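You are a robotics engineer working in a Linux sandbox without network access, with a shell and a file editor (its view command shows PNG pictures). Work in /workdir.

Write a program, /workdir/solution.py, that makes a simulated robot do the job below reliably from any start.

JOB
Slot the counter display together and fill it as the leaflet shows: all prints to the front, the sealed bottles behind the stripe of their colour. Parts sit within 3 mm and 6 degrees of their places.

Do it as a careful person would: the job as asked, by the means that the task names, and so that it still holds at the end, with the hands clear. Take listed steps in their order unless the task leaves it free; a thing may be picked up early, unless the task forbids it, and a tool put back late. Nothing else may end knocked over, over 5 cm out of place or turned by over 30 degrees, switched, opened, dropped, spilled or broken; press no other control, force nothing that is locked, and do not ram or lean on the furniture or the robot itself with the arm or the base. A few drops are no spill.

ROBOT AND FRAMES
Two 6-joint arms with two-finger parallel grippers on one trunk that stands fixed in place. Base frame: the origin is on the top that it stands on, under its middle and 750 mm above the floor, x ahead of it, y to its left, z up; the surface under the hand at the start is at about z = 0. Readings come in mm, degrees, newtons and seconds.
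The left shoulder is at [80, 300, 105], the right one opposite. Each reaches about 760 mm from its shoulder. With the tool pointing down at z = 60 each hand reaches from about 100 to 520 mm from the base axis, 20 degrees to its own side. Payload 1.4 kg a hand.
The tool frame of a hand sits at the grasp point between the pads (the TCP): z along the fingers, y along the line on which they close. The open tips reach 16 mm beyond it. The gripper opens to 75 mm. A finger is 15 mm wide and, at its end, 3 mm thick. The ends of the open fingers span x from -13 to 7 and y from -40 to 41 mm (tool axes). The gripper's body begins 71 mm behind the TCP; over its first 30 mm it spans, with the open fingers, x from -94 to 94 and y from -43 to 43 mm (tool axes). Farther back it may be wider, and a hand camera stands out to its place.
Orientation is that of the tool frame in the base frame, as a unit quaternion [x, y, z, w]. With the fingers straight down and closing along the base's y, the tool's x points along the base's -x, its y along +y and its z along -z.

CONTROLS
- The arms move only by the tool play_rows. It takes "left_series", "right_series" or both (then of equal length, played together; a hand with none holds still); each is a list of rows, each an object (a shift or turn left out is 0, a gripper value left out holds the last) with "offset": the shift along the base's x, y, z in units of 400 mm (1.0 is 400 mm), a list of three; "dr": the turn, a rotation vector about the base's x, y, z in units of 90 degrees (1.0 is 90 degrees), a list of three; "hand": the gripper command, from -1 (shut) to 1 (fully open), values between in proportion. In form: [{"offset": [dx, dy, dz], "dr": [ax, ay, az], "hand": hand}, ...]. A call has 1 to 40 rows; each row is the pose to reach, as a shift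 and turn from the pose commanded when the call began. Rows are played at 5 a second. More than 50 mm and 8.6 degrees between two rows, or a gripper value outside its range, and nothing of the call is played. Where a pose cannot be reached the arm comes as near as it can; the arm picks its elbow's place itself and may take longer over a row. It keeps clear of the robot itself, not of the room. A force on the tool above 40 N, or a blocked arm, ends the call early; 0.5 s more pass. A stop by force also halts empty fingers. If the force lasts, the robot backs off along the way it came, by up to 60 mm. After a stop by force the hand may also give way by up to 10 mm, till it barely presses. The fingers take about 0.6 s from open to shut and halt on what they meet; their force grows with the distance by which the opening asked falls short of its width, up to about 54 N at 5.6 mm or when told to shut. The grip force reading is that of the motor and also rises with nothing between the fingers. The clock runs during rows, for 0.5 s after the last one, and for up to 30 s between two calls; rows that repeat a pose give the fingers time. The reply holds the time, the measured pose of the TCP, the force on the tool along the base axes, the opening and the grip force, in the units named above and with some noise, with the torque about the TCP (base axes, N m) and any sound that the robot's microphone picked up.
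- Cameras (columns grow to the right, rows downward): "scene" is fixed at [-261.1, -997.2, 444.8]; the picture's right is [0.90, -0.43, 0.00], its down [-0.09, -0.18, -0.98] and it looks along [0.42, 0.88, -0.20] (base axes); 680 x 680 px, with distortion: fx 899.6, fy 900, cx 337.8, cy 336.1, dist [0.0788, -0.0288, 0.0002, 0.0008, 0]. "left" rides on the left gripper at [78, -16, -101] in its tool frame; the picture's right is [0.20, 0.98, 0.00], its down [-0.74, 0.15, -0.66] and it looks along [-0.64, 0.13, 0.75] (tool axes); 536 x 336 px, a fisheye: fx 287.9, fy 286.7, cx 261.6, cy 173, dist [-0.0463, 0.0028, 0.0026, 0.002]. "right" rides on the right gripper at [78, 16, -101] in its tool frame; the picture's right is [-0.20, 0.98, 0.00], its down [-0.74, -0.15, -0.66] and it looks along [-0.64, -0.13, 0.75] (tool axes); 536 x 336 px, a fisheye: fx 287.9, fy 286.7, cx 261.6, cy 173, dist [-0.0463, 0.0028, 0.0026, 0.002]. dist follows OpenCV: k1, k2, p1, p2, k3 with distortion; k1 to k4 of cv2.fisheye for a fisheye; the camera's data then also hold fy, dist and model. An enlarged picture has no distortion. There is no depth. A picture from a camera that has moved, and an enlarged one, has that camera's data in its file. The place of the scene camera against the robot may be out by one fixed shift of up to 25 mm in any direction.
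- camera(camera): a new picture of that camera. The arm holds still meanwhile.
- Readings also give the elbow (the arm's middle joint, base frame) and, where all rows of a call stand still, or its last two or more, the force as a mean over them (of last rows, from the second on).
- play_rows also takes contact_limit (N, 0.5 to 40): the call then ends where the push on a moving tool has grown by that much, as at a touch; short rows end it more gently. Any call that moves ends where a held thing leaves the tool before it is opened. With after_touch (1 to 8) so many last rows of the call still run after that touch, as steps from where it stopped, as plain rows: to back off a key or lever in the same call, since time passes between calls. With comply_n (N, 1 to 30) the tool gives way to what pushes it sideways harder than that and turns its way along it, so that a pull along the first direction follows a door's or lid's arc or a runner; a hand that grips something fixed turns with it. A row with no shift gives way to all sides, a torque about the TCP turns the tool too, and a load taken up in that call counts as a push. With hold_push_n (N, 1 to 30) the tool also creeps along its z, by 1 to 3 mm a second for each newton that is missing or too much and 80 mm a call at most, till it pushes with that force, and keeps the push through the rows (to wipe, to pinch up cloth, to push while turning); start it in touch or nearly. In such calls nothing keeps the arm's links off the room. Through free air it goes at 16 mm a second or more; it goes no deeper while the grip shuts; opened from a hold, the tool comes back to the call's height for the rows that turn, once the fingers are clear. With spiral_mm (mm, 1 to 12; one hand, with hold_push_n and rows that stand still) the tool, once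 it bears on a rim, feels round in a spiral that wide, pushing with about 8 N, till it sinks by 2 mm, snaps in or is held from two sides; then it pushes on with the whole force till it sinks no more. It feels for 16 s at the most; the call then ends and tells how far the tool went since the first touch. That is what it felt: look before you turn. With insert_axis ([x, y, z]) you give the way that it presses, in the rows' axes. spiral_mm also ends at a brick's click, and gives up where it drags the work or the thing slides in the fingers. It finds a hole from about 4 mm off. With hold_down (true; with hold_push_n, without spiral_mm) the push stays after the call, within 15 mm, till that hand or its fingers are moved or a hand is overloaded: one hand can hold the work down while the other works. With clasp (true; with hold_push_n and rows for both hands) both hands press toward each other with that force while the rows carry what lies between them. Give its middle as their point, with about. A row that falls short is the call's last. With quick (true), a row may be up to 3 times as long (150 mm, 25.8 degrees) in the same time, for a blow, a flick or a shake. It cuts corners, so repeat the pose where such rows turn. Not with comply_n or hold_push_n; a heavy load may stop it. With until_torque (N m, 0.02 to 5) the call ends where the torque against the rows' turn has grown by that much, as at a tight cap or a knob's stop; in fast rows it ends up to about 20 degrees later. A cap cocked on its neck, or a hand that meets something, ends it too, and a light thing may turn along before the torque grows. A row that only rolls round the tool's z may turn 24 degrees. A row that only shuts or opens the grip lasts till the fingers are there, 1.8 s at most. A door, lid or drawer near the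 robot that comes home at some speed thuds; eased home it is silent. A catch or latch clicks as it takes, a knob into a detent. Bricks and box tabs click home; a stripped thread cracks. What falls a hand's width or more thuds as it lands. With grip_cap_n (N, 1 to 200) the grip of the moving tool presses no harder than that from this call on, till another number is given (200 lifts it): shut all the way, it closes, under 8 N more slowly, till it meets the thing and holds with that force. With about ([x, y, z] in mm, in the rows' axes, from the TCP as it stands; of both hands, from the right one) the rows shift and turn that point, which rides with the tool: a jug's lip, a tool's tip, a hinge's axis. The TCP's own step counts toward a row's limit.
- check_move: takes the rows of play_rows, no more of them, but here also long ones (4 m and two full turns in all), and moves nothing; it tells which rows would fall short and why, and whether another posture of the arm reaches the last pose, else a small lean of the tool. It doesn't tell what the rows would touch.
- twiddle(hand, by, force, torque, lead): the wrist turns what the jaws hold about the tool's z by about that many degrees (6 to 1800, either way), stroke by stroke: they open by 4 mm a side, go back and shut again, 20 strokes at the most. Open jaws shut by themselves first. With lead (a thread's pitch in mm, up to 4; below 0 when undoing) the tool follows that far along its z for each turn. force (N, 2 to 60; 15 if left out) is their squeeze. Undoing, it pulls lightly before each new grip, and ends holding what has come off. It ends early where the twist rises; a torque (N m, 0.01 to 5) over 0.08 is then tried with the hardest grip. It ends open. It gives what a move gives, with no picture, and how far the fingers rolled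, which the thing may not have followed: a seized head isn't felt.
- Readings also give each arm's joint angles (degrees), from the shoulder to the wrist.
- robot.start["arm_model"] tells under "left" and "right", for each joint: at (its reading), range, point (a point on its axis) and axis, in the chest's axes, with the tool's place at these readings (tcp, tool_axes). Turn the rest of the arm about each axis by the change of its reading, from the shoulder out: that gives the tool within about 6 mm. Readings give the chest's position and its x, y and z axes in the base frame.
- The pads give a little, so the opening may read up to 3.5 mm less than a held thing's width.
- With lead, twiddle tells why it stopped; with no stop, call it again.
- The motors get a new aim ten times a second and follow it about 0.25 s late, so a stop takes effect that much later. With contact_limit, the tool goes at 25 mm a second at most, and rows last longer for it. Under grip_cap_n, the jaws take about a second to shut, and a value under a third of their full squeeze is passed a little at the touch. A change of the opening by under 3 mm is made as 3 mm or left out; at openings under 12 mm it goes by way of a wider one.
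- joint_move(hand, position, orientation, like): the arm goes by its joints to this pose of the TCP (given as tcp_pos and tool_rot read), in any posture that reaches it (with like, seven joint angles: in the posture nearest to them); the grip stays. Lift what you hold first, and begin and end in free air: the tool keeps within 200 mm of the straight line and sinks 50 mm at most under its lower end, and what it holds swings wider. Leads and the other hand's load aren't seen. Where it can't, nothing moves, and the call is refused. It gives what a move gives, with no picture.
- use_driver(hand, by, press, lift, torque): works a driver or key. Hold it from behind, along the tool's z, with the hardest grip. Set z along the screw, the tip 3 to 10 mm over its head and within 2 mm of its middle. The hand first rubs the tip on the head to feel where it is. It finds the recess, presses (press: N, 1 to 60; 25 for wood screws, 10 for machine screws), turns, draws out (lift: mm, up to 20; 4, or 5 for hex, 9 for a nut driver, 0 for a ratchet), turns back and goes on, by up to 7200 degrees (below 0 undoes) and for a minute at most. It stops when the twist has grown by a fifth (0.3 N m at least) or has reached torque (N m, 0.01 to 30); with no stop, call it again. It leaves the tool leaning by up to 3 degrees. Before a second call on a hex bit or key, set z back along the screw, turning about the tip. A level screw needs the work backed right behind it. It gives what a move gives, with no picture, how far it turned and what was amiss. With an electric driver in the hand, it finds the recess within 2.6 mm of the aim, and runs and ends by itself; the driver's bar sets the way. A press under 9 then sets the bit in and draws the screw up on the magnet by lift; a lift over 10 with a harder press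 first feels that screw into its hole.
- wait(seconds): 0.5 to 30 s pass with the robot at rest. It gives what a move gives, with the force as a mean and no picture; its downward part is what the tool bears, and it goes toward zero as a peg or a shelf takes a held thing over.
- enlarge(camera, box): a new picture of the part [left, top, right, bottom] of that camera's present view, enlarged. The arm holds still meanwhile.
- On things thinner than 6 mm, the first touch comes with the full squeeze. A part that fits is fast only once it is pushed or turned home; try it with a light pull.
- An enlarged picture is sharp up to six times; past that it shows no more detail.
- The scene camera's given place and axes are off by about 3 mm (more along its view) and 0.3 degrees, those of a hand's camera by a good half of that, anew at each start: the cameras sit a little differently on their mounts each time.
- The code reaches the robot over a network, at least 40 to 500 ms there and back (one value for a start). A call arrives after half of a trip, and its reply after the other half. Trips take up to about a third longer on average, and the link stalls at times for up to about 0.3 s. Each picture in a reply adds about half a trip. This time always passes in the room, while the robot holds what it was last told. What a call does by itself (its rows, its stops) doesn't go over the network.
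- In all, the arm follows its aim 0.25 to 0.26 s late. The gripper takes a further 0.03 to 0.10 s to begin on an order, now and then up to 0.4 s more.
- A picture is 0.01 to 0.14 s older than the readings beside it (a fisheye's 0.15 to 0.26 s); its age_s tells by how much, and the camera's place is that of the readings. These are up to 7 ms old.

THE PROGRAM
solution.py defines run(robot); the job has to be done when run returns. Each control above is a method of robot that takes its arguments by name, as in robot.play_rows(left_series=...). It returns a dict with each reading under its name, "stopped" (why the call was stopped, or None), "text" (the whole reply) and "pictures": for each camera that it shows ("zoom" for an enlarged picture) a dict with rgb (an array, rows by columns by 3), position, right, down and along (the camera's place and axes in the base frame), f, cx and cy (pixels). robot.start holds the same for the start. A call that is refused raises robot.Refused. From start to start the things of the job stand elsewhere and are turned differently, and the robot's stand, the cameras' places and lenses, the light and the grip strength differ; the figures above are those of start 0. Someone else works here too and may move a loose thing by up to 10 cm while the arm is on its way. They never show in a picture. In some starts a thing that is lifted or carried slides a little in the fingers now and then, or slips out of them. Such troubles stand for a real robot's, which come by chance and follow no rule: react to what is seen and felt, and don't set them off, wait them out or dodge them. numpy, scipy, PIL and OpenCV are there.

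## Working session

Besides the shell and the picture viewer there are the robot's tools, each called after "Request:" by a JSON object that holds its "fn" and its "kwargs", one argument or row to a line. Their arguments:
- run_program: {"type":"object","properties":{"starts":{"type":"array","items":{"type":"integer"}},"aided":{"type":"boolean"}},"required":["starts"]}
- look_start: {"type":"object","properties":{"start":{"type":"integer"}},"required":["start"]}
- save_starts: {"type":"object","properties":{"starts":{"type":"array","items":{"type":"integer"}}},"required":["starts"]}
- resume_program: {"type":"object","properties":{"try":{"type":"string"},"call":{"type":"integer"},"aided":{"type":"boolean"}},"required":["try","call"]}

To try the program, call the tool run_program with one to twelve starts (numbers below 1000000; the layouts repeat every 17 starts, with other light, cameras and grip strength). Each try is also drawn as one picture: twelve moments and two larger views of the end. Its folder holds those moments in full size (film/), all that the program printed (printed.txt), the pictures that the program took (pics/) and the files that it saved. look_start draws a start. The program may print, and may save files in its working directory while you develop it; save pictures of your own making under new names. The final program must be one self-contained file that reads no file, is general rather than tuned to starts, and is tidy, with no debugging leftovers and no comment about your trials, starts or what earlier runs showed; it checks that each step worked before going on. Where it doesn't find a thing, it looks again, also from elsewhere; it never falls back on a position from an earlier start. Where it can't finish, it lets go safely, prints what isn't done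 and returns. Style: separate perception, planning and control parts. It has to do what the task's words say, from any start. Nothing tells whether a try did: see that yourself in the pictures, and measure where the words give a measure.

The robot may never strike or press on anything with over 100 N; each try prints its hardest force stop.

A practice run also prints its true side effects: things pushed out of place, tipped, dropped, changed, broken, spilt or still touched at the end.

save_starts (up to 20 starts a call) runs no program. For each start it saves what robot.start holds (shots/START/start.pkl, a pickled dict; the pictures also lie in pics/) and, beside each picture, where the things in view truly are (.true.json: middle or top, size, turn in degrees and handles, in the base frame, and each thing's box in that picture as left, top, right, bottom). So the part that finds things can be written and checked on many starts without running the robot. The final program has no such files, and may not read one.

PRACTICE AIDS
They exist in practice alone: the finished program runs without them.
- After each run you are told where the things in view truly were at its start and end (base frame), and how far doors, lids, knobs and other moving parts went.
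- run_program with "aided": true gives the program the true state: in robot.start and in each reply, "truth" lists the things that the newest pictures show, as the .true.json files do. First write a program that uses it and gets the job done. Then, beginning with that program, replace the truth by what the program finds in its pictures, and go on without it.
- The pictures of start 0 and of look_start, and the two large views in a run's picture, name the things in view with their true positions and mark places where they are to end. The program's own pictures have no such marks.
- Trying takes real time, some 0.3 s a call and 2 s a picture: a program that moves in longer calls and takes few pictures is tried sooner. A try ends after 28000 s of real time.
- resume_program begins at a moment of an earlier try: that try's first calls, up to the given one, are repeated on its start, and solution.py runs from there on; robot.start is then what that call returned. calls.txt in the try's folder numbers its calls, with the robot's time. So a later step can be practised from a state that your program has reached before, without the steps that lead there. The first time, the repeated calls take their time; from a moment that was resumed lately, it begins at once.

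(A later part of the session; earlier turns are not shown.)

View /workdir/v/m0.png

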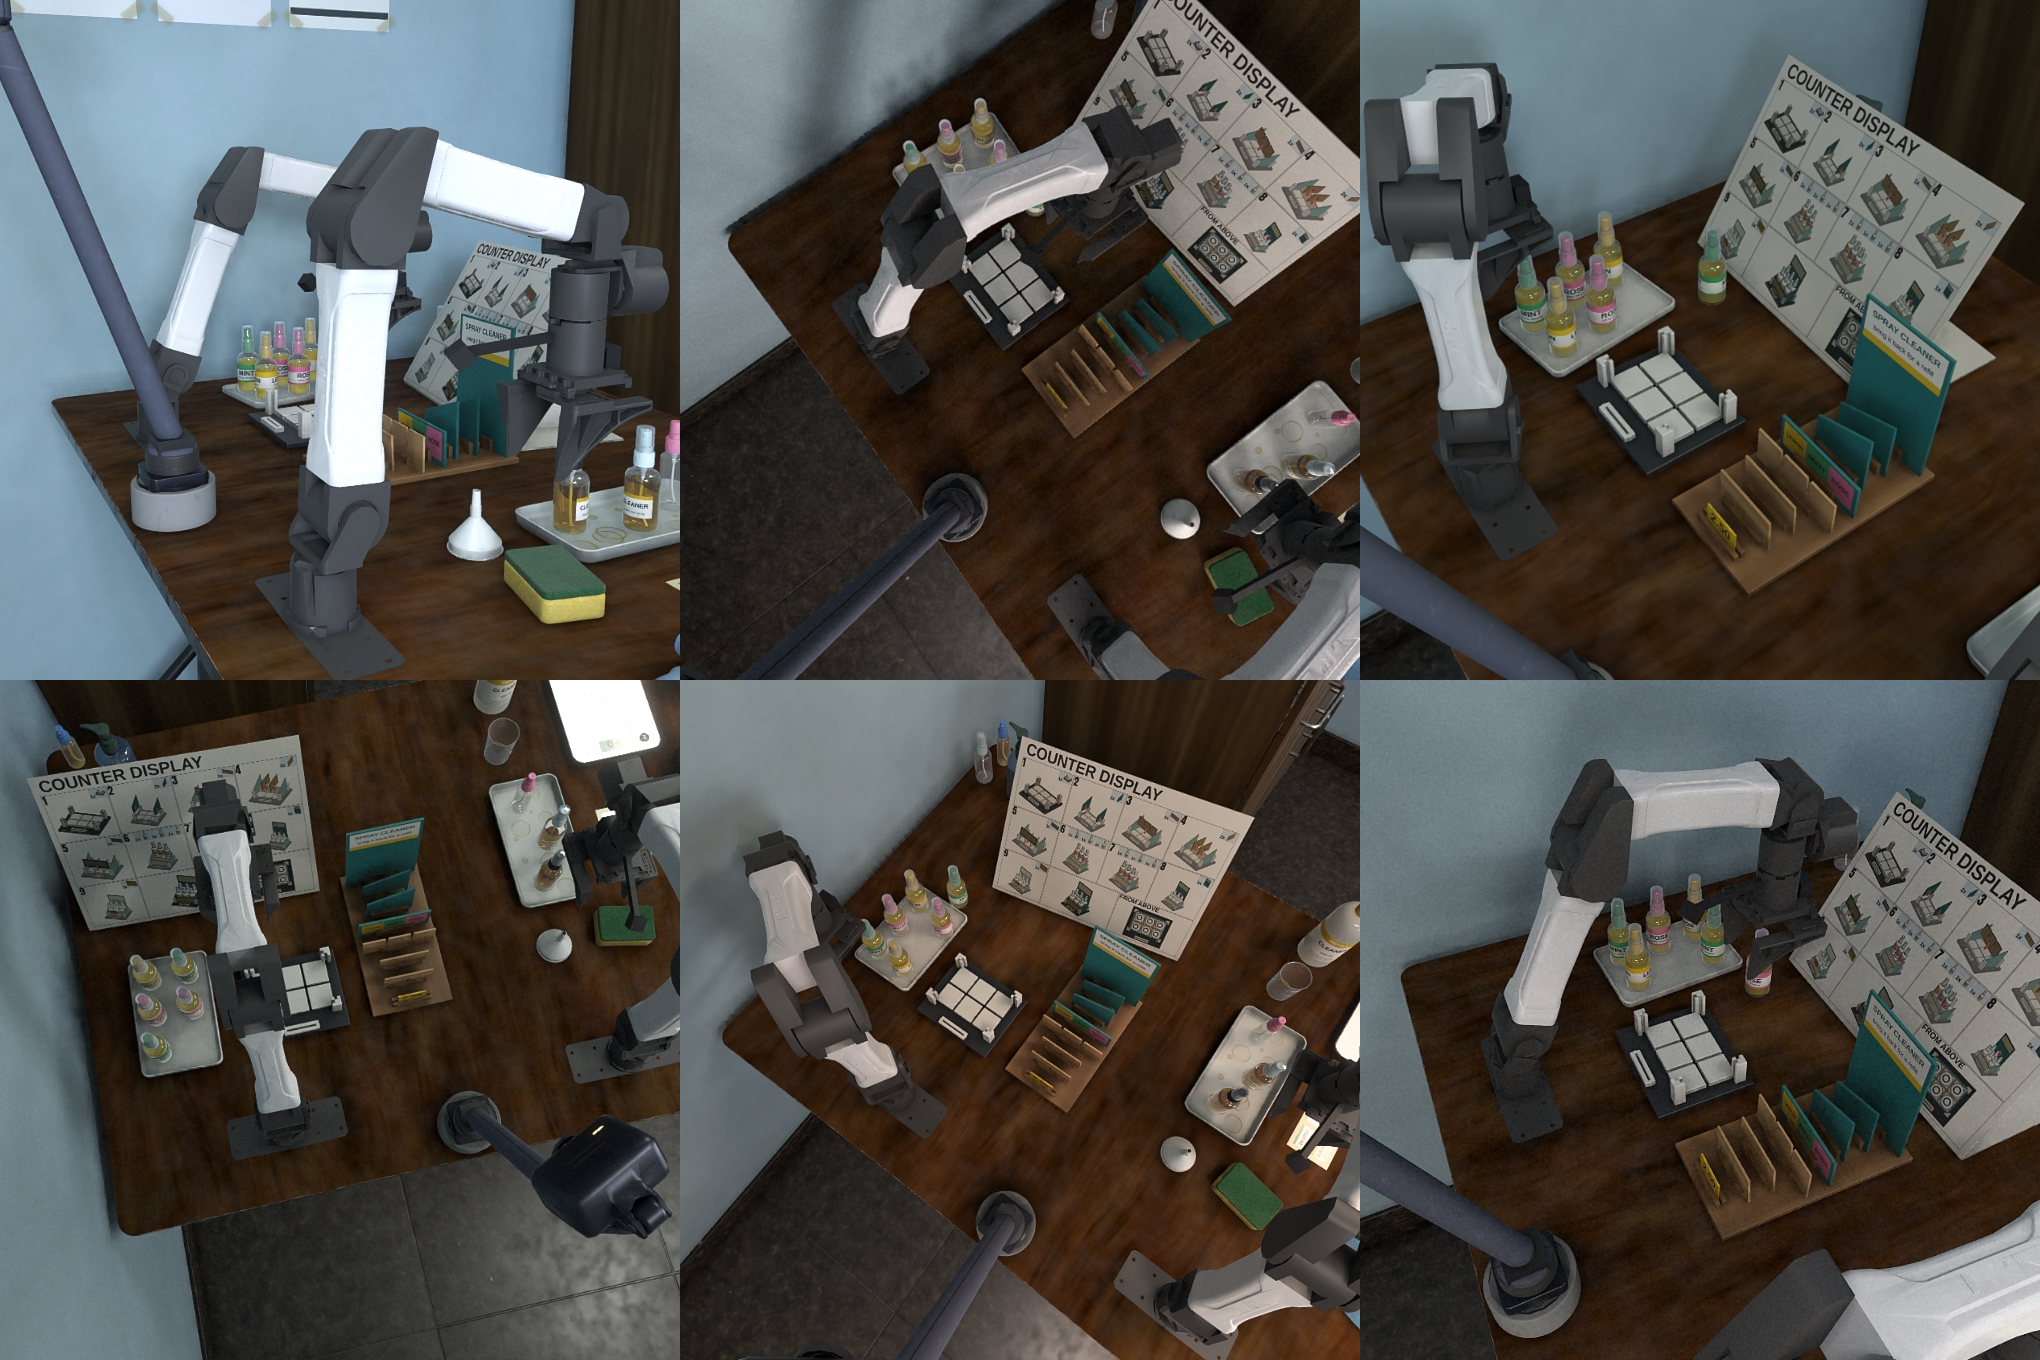

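View /workdir/v/m1.png

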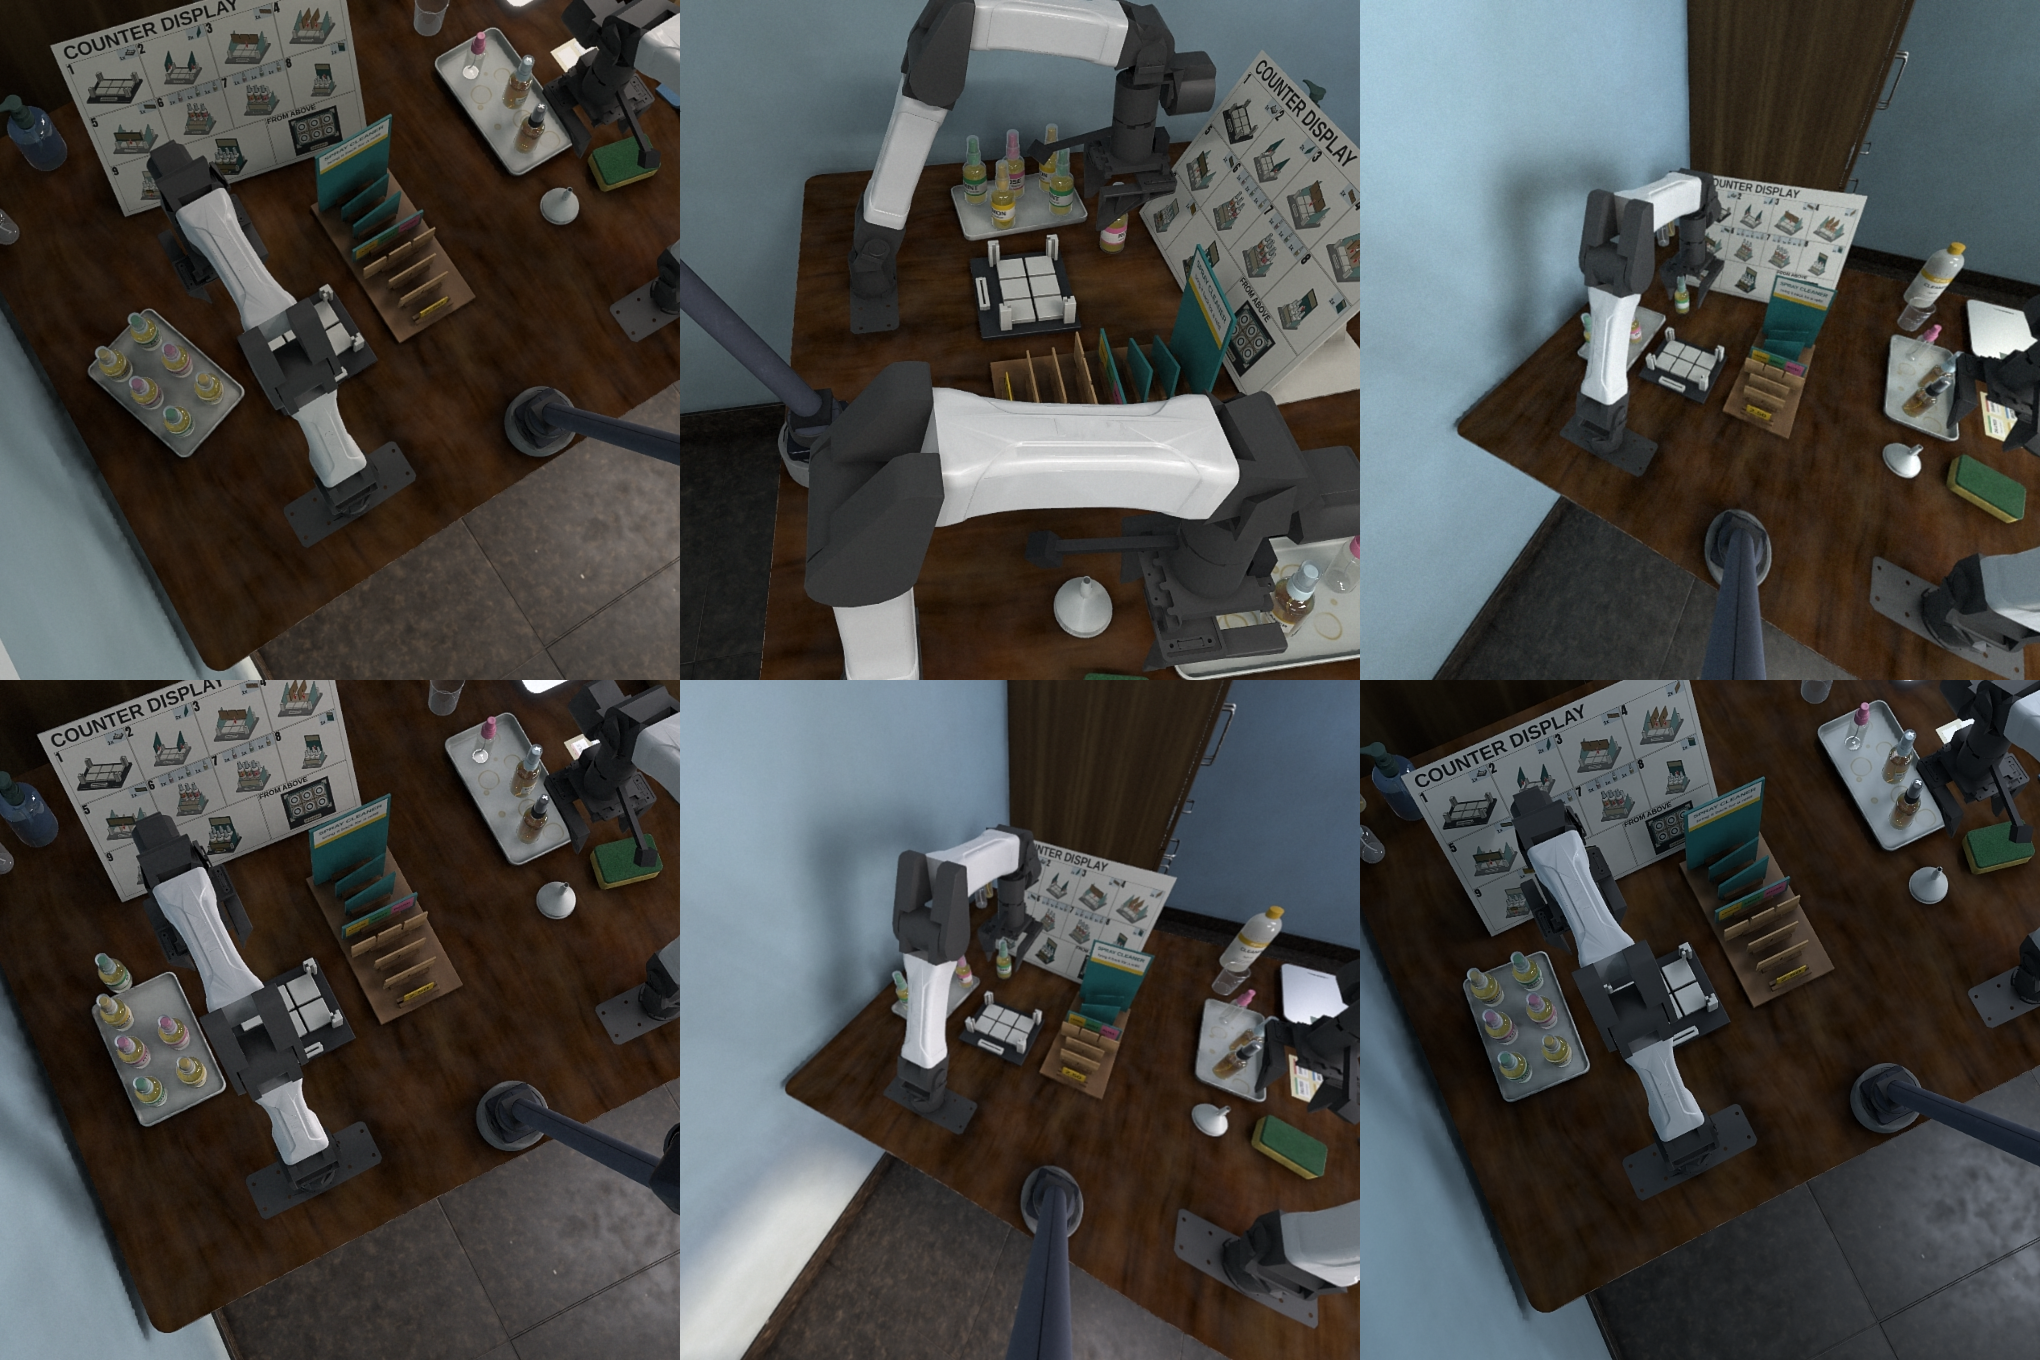

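View /workdir/v/m2.png

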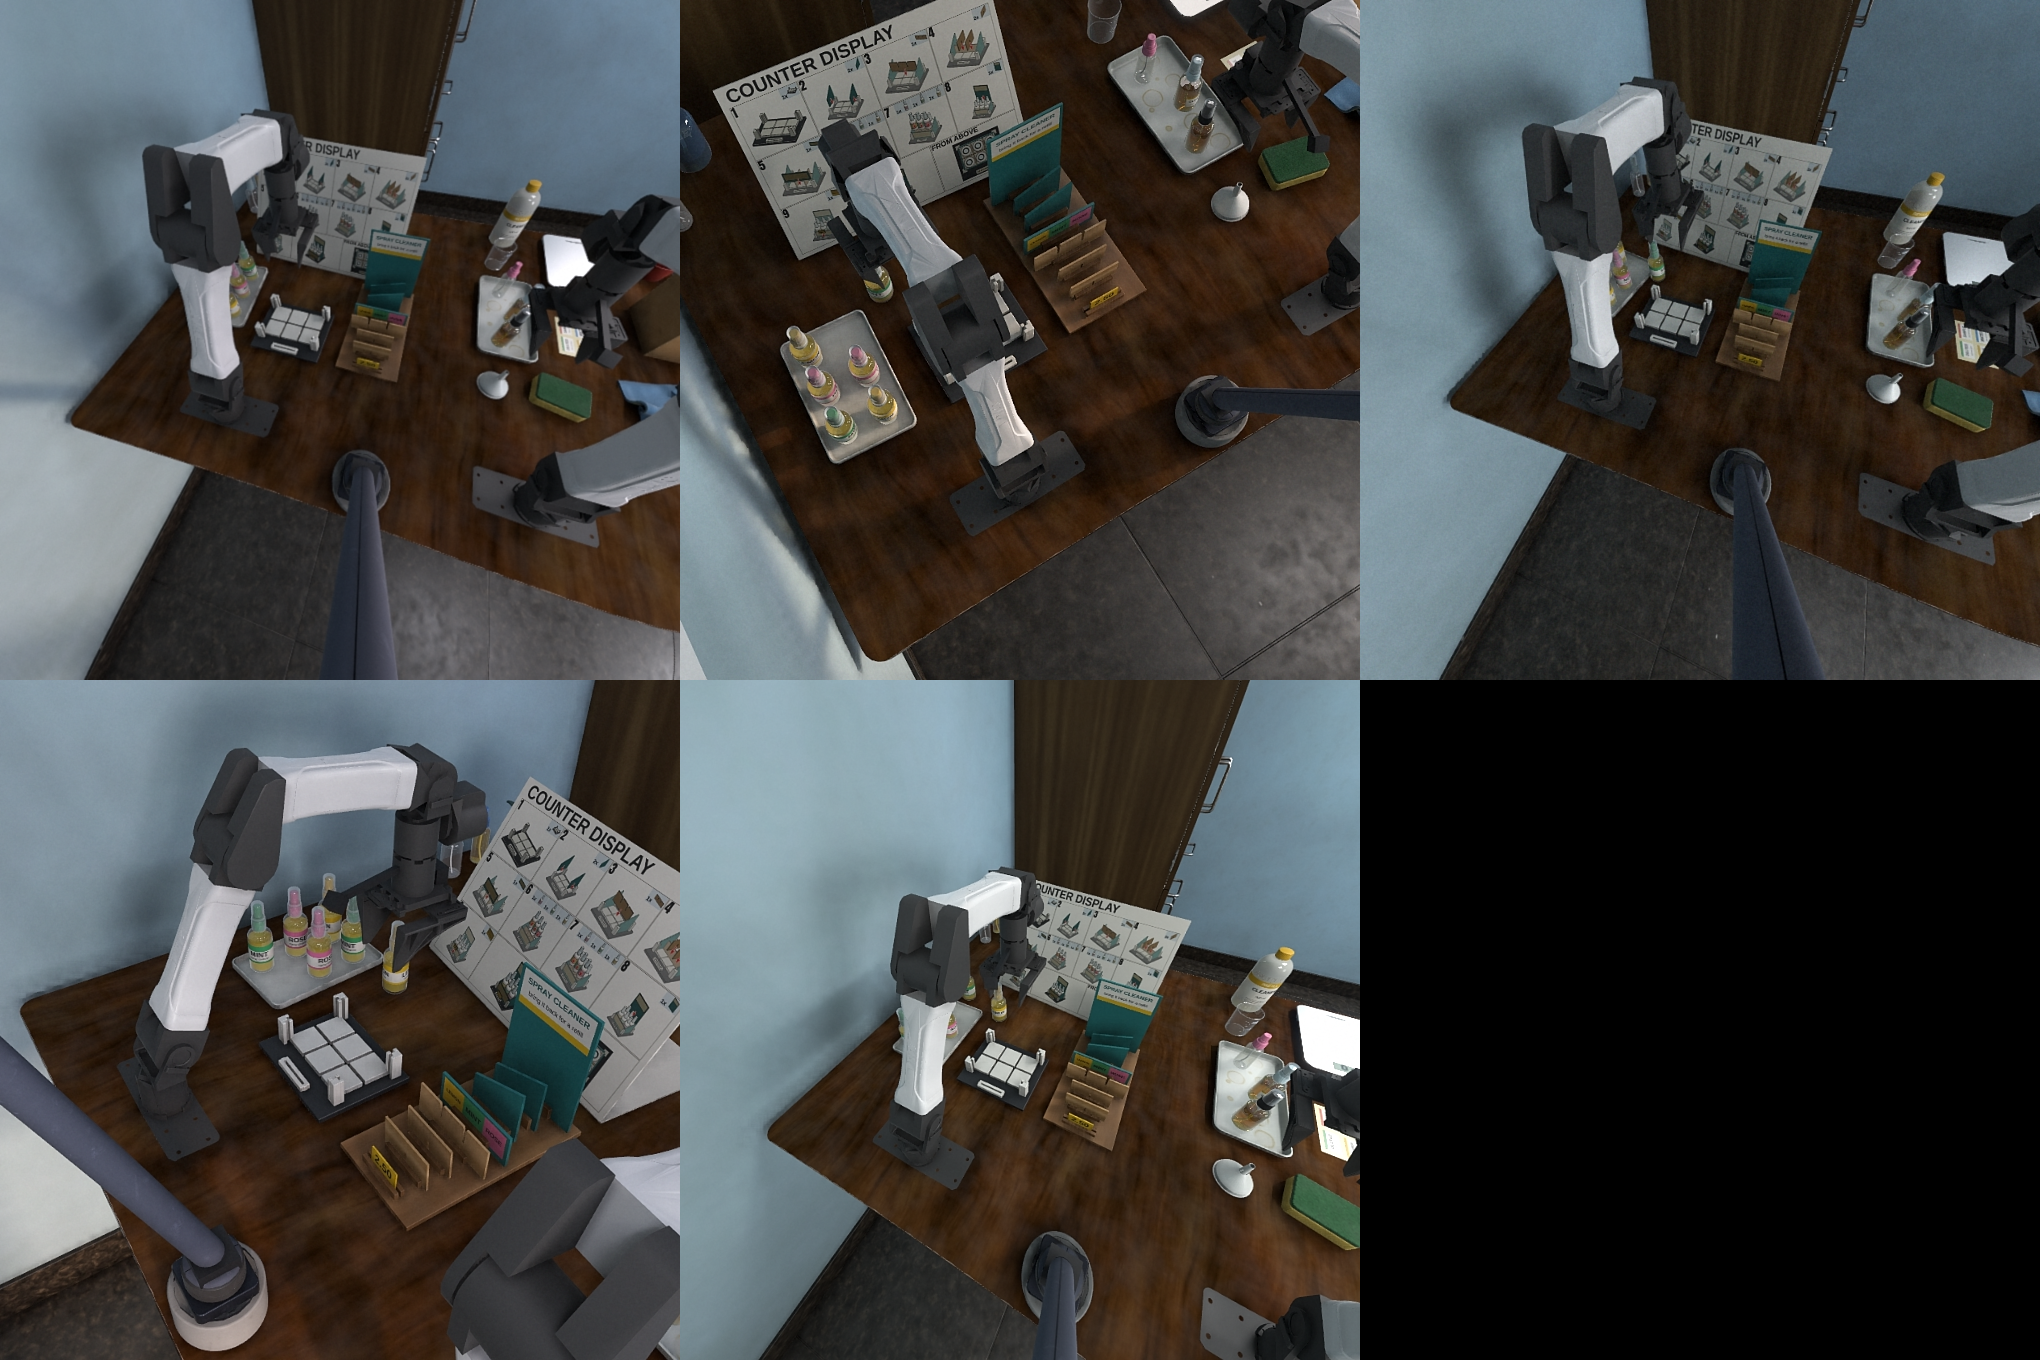

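```bash
cd /workdir; cat > solution.py <<'EOF'
import numpy as np, cv2, pickle
def run(robot):
    print(robot.start.get('truth'))
    boxes=[(380,45,520,185),(470,90,600,220),(540,150,670,280),(345,140,475,270),(420,180,550,310),(500,230,630,360),(335,200,465,330),(420,265,550,395),
       (205,315,395,485),(300,380,540,600),(420,280,620,490),(130,200,320,390),(215,340,305,430),(270,385,360,475),(300,370,390,460),(260,320,350,410)]
    for i,b in enumerate(boxes):
        r=robot.enlarge(camera='scene',box=list(b))
        p=r['pictures']['zoom']
        if i==0:
            print(r['text']); print({k:(v if k!='rgb' else v.shape) for k,v in p.items()}); print(r.keys())
EOF
```

```text
(no output)
```

Request:
{"fn": "run_program", "kwargs": {
  "starts": [2],
  "aided": true
}}

```text
start 2: the program ran to its end; ended at 8 s after 16 calls; force stops 0; side effects: none; picture: runs/003_start2/film.png
truly, at the start (base frame, mm): price ticket middle [234.0, 90.0, 24.0], turned -90.0 degrees; short divider middle [266.0, 90.0, 33.0], turned -90.0 degrees; short divider middle [300.0, 90.0, 33.0], turned -90.0 degrees; long divider middle [335.0, 90.0, 33.0], turned -90.0 degrees; striped front board middle [369.0, 90.0, 34.0], turned -90.0 degrees; sloped side board middle [403.0, 90.0, 51.0], turned -90.0 degrees; sloped side board middle [437.0, 90.0, 51.0], turned -90.0 degrees; tall sign board middle [474.0, 90.0, 101.0], turned -90.0 degrees; sealed lemon spray middle [355.0, 531.0, 64.0], turned 8.0 degrees; sealed mint spray middle [225.0, 512.0, 64.0], turned 58.0 degrees; sealed rose spray middle [300.0, 457.0, 64.0], turned 108.0 degrees; sealed lemon spray middle [234.0, 447.0, 64.0], turned 158.0 degrees; sealed mint spray middle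 [459.0, 425.0, 60.0], turned 144.0 degrees; sealed rose spray middle [290.0, 522.0, 64.0], turned -102.0 degrees; dust cap middle [395.0, -198.0, 112.0], turned 40.0 degrees; black spray button middle [395.0, -198.0, 113.0], slid to -0.0 (shut 0.0, open 6.0)
truly, at the end (base frame, mm): price ticket middle [234.0, 90.0, 24.0], turned -90.0 degrees; short divider middle [266.0, 90.0, 33.0], turned -90.0 degrees; short divider middle [300.0, 90.0, 33.0], turned -90.0 degrees; long divider middle [335.0, 90.0, 33.0], turned -90.0 degrees; striped front board middle [369.0, 90.0, 34.0], turned -90.0 degrees; sloped side board middle [403.0, 90.0, 51.0], turned -90.0 degrees; sloped side board middle [437.0, 90.0, 51.0], turned -90.0 degrees; tall sign board middle [474.0, 90.0, 101.0], turned -90.0 degrees; sealed lemon spray middle [355.0, 531.0, 64.0], turned 8.0 degrees; sealed mint spray middle [225.0, 512.0, 64.0], turned 58.0 degrees; sealed rose spray middle [300.0, 457.0, 64.0], turned 108.0 degrees; sealed lemon spray middle [234.0, 447.0, 64.0], turned 158.0 degrees; sealed mint spray middle [459.0, 425.0, 60.0], turned 144.0 degrees; sealed rose spray middle [290.0, 522.0, 64.0], turned -102.0 degrees; dust cap middle [395.0, -198.0, 112.0], turned 40.0 degrees; black spray button middle [395.0, -198.0, 113.0], slid to -0.0 (shut 0.0, open 6.0)
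truly, parts that move: black spray button slides from 0 (shut) to 6 (open) mm: -0 at the start, -0 to -0 on the way, -0 at the end
.0], 'yaw': -90.0, 'tilt': 3, 'foot_top_z': [8.0, 58.0]}, {'name': 'short divider', 'centre': [300.0, 90.0, 33.0], 'size': [86.0, 3.0, 50.0], 'yaw': -90.0, 'tilt': 3, 'foot_top_z': [8.0, 58.0]}, {'name': 'long divider', 'centre': [335.0, 90.0, 33.0], 'size': [131.0, 3.0, 50.0], 'yaw': -90.0, 'tilt': 0, 'foot_top_z': [8.0, 58.0]}, {'name': 'striped front board', 'centre': [369.0, 90.0, 34.0], 'size': [129.0, 4.0, 52.0], 'yaw': -90.0, 'tilt': 0, 'foot_top_z': [8.0, 60.0]}, {'name': 'sloped side board', 'centre': [403.0, 90.0, 51.0], 'size': [84.0, 4.0, 85.0], 'yaw': -90.0, 'tilt': 0, 'foot_top_z': [8.0, 93.0]}, {'name': 'sloped side board', 'centre': [437.0, 90.0, 51.0], 'size': [84.0, 4.0, 85.0], 'yaw': -90.0, 'tilt': 0, 'foot_top_z': [8.0, 93.0]}, {'name': 'tall sign board', 'centre': [474.0, 90.0, 101.0], 'size': [129.0, 4.0, 185.0], 'yaw': -90.0, 'tilt': 2, 'foot_top_z': [8.0, 193.0]}, {'name': 'sealed lemon spray', 'centre': [355.0, 531.0, 64.0], 'size': [39.0, 39.0, 120.0], 'yaw': 8.0, 'tilt': 0, 'foot_top_z': [4.0, 125.0]}, {'name': 'sealed mint spray', 'centre': [225.0, 512.0, 64.0], 'size': [39.0, 39.0, 120.0], 'yaw': 58.0, 'tilt': 0, 'foot_top_z': [4.0, 125.0]}, {'name': 'sealed rose spray', 'centre': [300.0, 457.0, 64.0], 'size': [39.0, 39.0, 120.0], 'yaw': 108.0, 'tilt': 0, 'foot_top_z': [4.0, 125.0]}, {'name': 'sealed lemon spray', 'centre': [234.0, 447.0, 64.0], 'size': [39.0, 39.0, 120.0], 'yaw': 158.0, 'tilt': 0, 'foot_top_z': [4.0, 125.0]}, {'name': 'sealed mint spray', 'centre': [459.0, 425.0, 60.0], 'size': [39.0, 39.0, 120.0], 'yaw': 144.0, 'tilt': 0, 'foot_top_z': [0.0, 121.0]}, {'name': 'sealed rose spray', 'centre': [290.0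, 522.0, 64.0], 'size': [39.0, 39.0, 120.0], 'yaw': -102.0, 'tilt': 0, 'foot_top_z': [4.0, 125.0]}, {'name': 'dust cap', 'centre': [395.0, -198.0, 112.0], 'size': [20.0, 20.0, 28.0], 'yaw': 40.0, 'tilt': 0, 'foot_top_z': [98.0, 126.0]}, {'name': 'black spray button', 'centre': [395.0, -198.0, 113.0], 'handles': [[395.0, -198.0, 122.0]], 'moves': 'slides', 'axis': [0.0, 0.0, -1.0], 'now': -0.0, 'shut_open': [0.0, 6.0]}]
4.88 times; it has an f, cx and cy of its own
{'position': array([-122.9, -360.8,  860.5]), 'right': array([ 0.8244, -0.5661,  0.    ]), 'down': array([-0.3907, -0.569 , -0.7236]), 'along': array([ 0.4096,  0.5965, -0.6903]), 'f': 4387.6, 'cx': -203.8, 'cy': 1410.3, 'age_s': 0.125, 'rgb': (680, 680, 3)}
dict_keys(['stopped', 'text', '4.88 times; it has an f, cx and cy of its own', 'truth', 'pictures'])
```

```bash
cd /workdir; ls runs/003_start2 runs/003_start2/pics runs/003_start2/film; cat runs/003_start2/calls.txt | head -5; cat > mont.py <<'EOF'
import cv2,sys,numpy as np
def mont(out,files,cols,size=None):
    ims=[cv2.imread(f) if isinstance(f,str) else f for f in files]
    if size: ims=[cv2.resize(i,(size,int(size*i.shape[0]/i.shape[1])),interpolation=cv2.INTER_AREA if size<i.shape[1] else cv2.INTER_CUBIC) for i in ims]
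    h=max(i.shape[0] for i in ims); w=max(i.shape[1] for i in ims)
    rows=(len(ims)+cols-1)//cols
    M=np.zeros((rows*h,cols*w,3),np.uint8)
    for k,i in enumerate(ims):
        M[k//cols*h:k//cols*h+i.shape[0],k%cols*w:k%cols*w+i.shape[1]]=i
    cv2.imwrite(out,M)
if __name__=='__main__':
    mont(sys.argv[1],sys.argv[4:],int(sys.argv[2]),int(sys.argv[3]) or None)
EOF
python3 mont.py v/a.png 3 560 $(ls runs/003_start2/pics/*zoom*.png | head -6); python3 mont.py v/b.png 3 560 $(ls runs/003_start2/pics/*zoom*.png | sed -n 7,12p)
```

```text
runs/003_start2:
calls.txt
film
film.png
pics
printed.txt
solution.py

runs/003_start2/film:
00_0s.png
01_0s.png
02_0s.png
03_5s.png
04_5s.png
05_5s.png
06_5s.png
07_5s.png
08_5s.png
09_8s.png
10_8s.png
11_8s.png

runs/003_start2/pics:
000_left.json
000_left.png
000_right.json
000_right.png
000_scene.json
000_scene.png
001_zoom.json
001_zoom.png
002_zoom.json
002_zoom.png
003_zoom.json
003_zoom.png
004_zoom.json
004_zoom.png
005_zoom.json
005_zoom.png
006_zoom.json
006_zoom.png
007_zoom.json
007_zoom.png
008_zoom.json
008_zoom.png
009_zoom.json
009_zoom.png
010_zoom.json
010_zoom.png
011_zoom.json
011_zoom.png
013_zoom.json
013_zoom.png
014_zoom.json
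014_zoom.png
015_zoom.json
015_zoom.png
016_zoom.json
016_zoom.png
017_zoom.json
017_zoom.png
1 0.2 s enlarge
2 0.7 s enlarge
3 1.3 s enlarge
4 1.7 s enlarge
5 2.2 s enlarge
```

View /workdir/v/a.png

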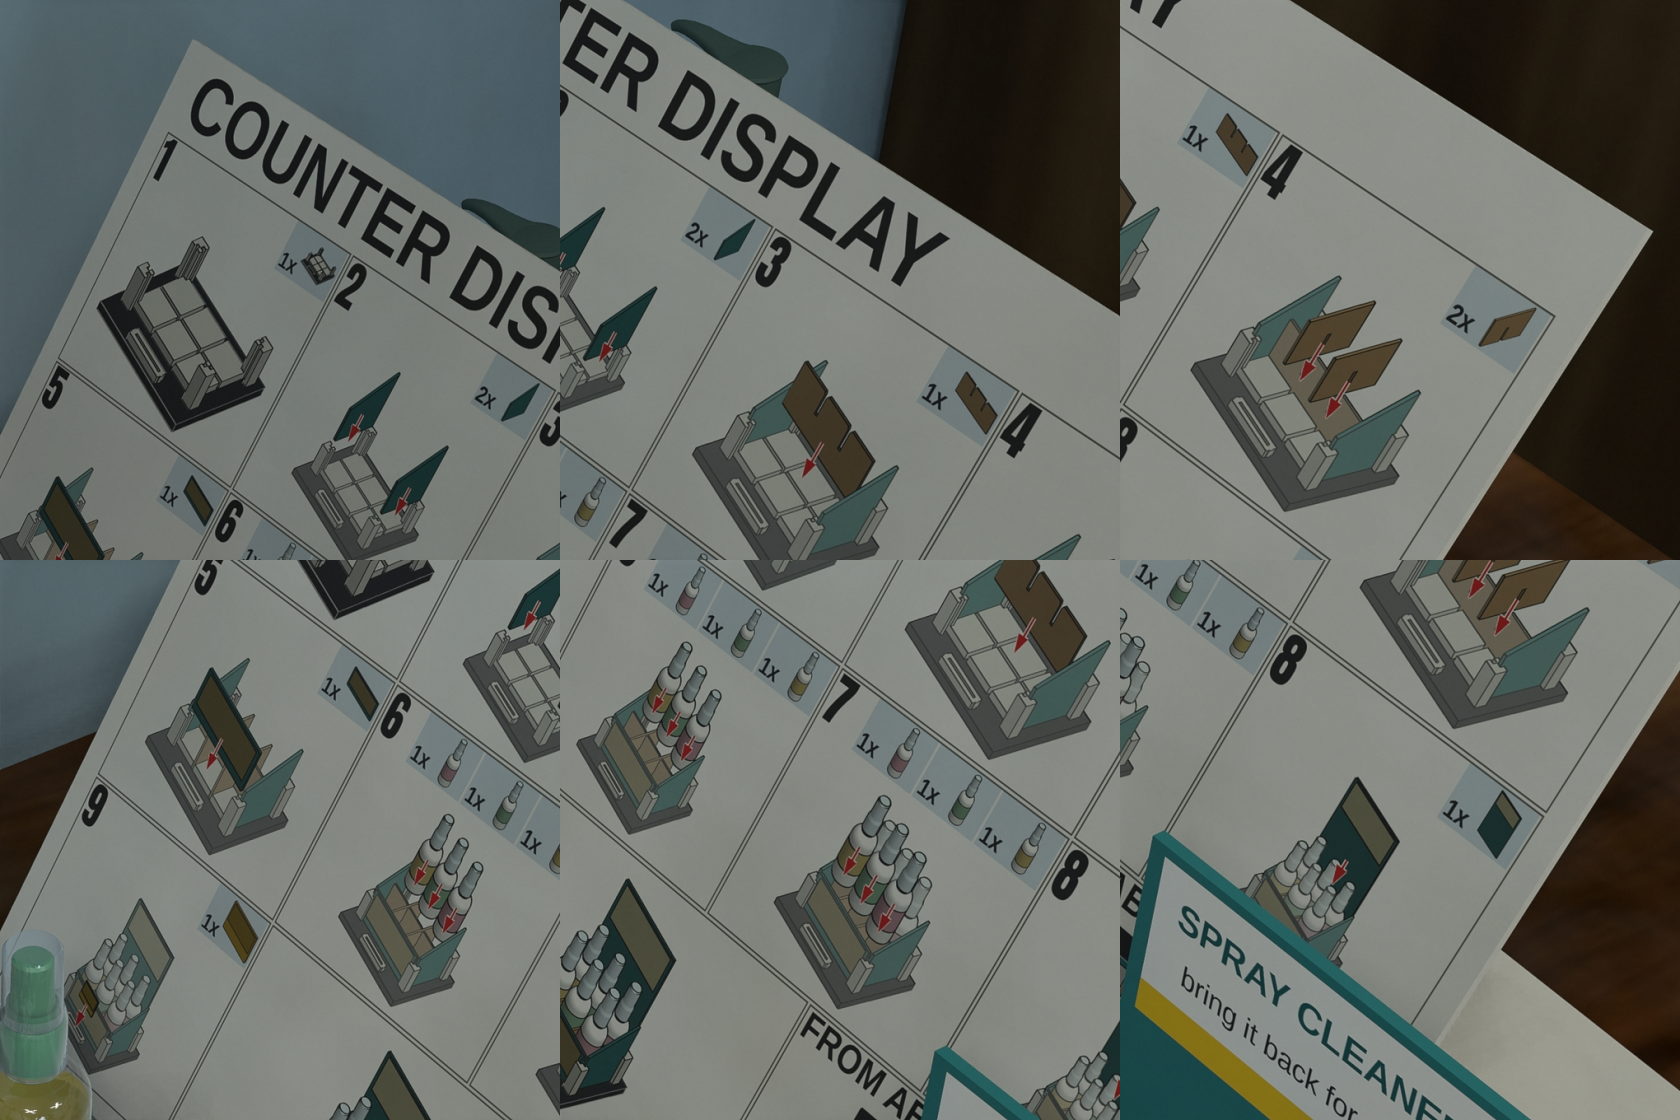

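View /workdir/v/b.png

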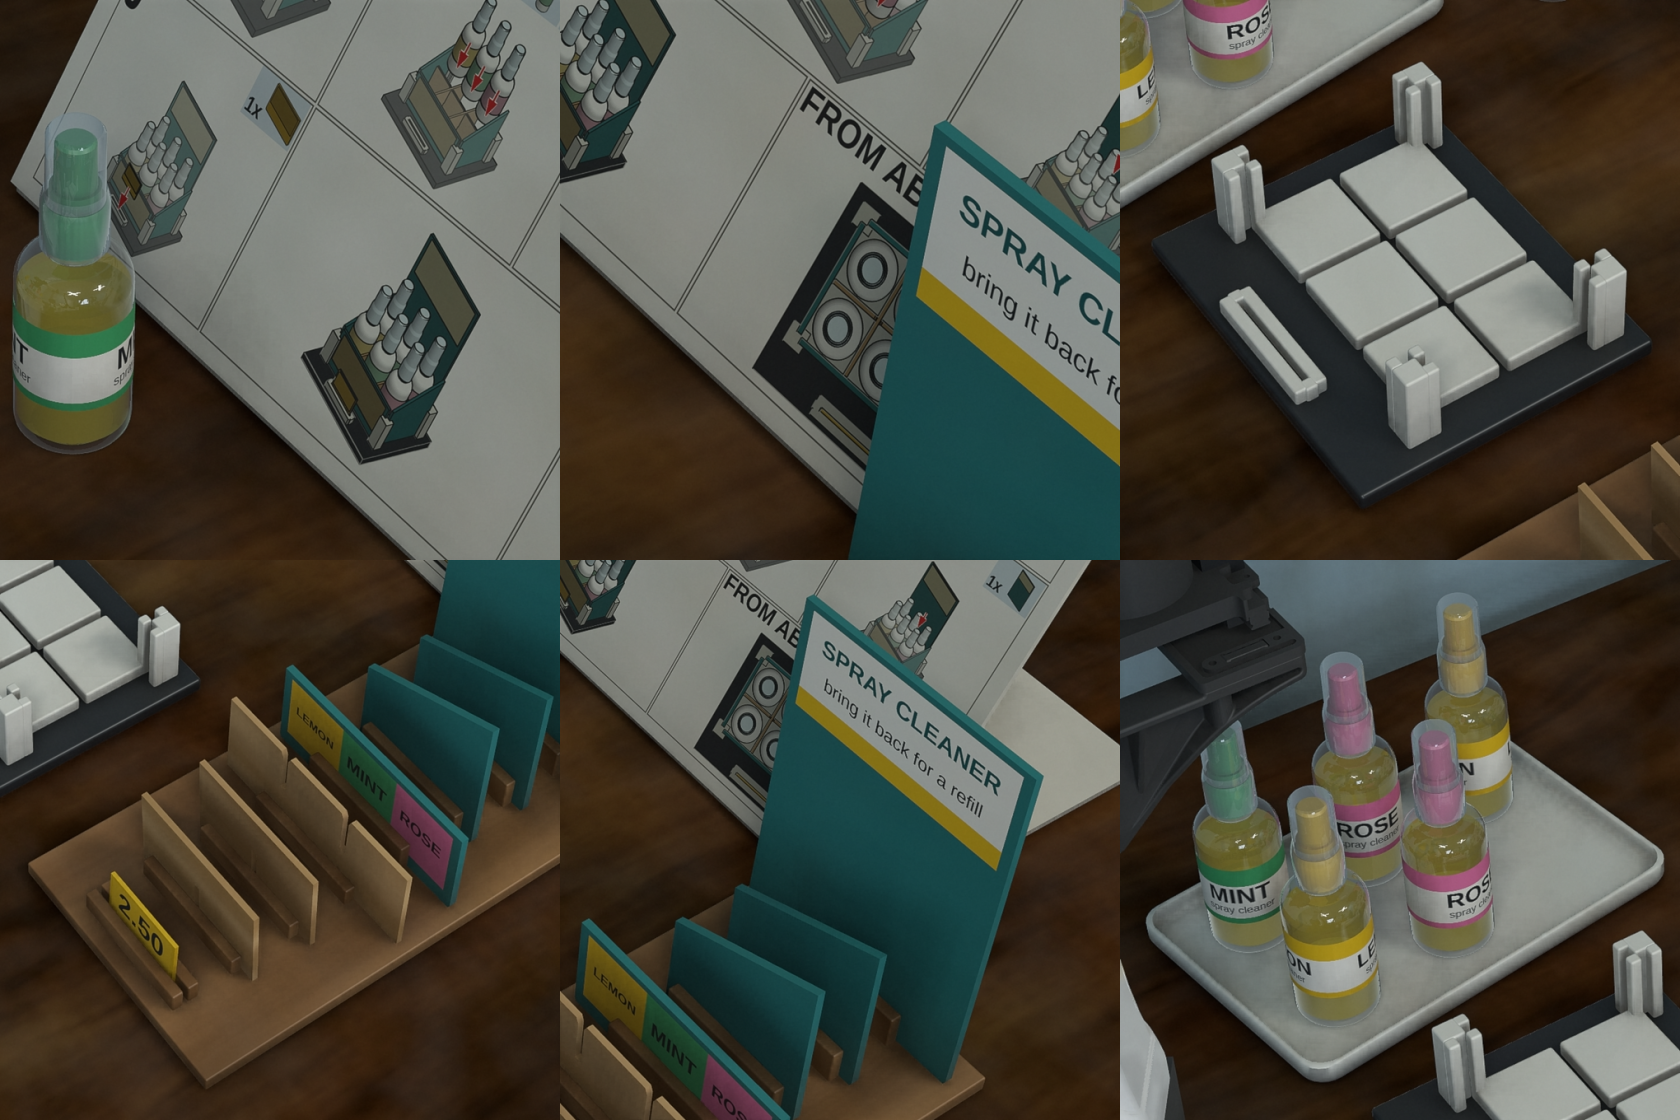

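View /workdir/runs/003_start2/film.png

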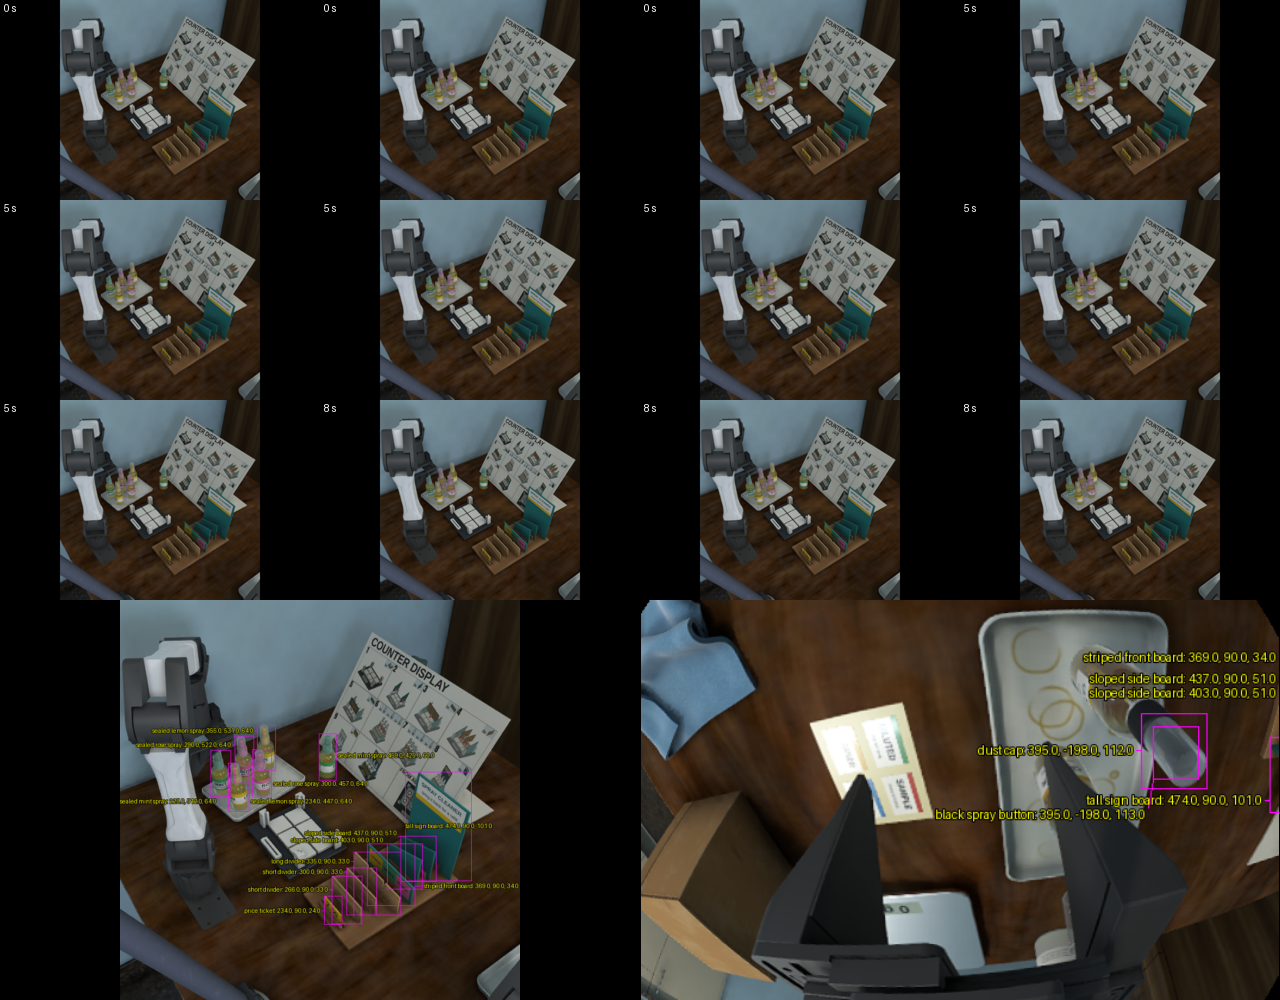

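```bash
cd /workdir; python3 mont.py v/a.png 2 600 $(ls runs/003_start2/pics/*zoom*.png | sed -n 13,16p)
```

```text
(no output)
```

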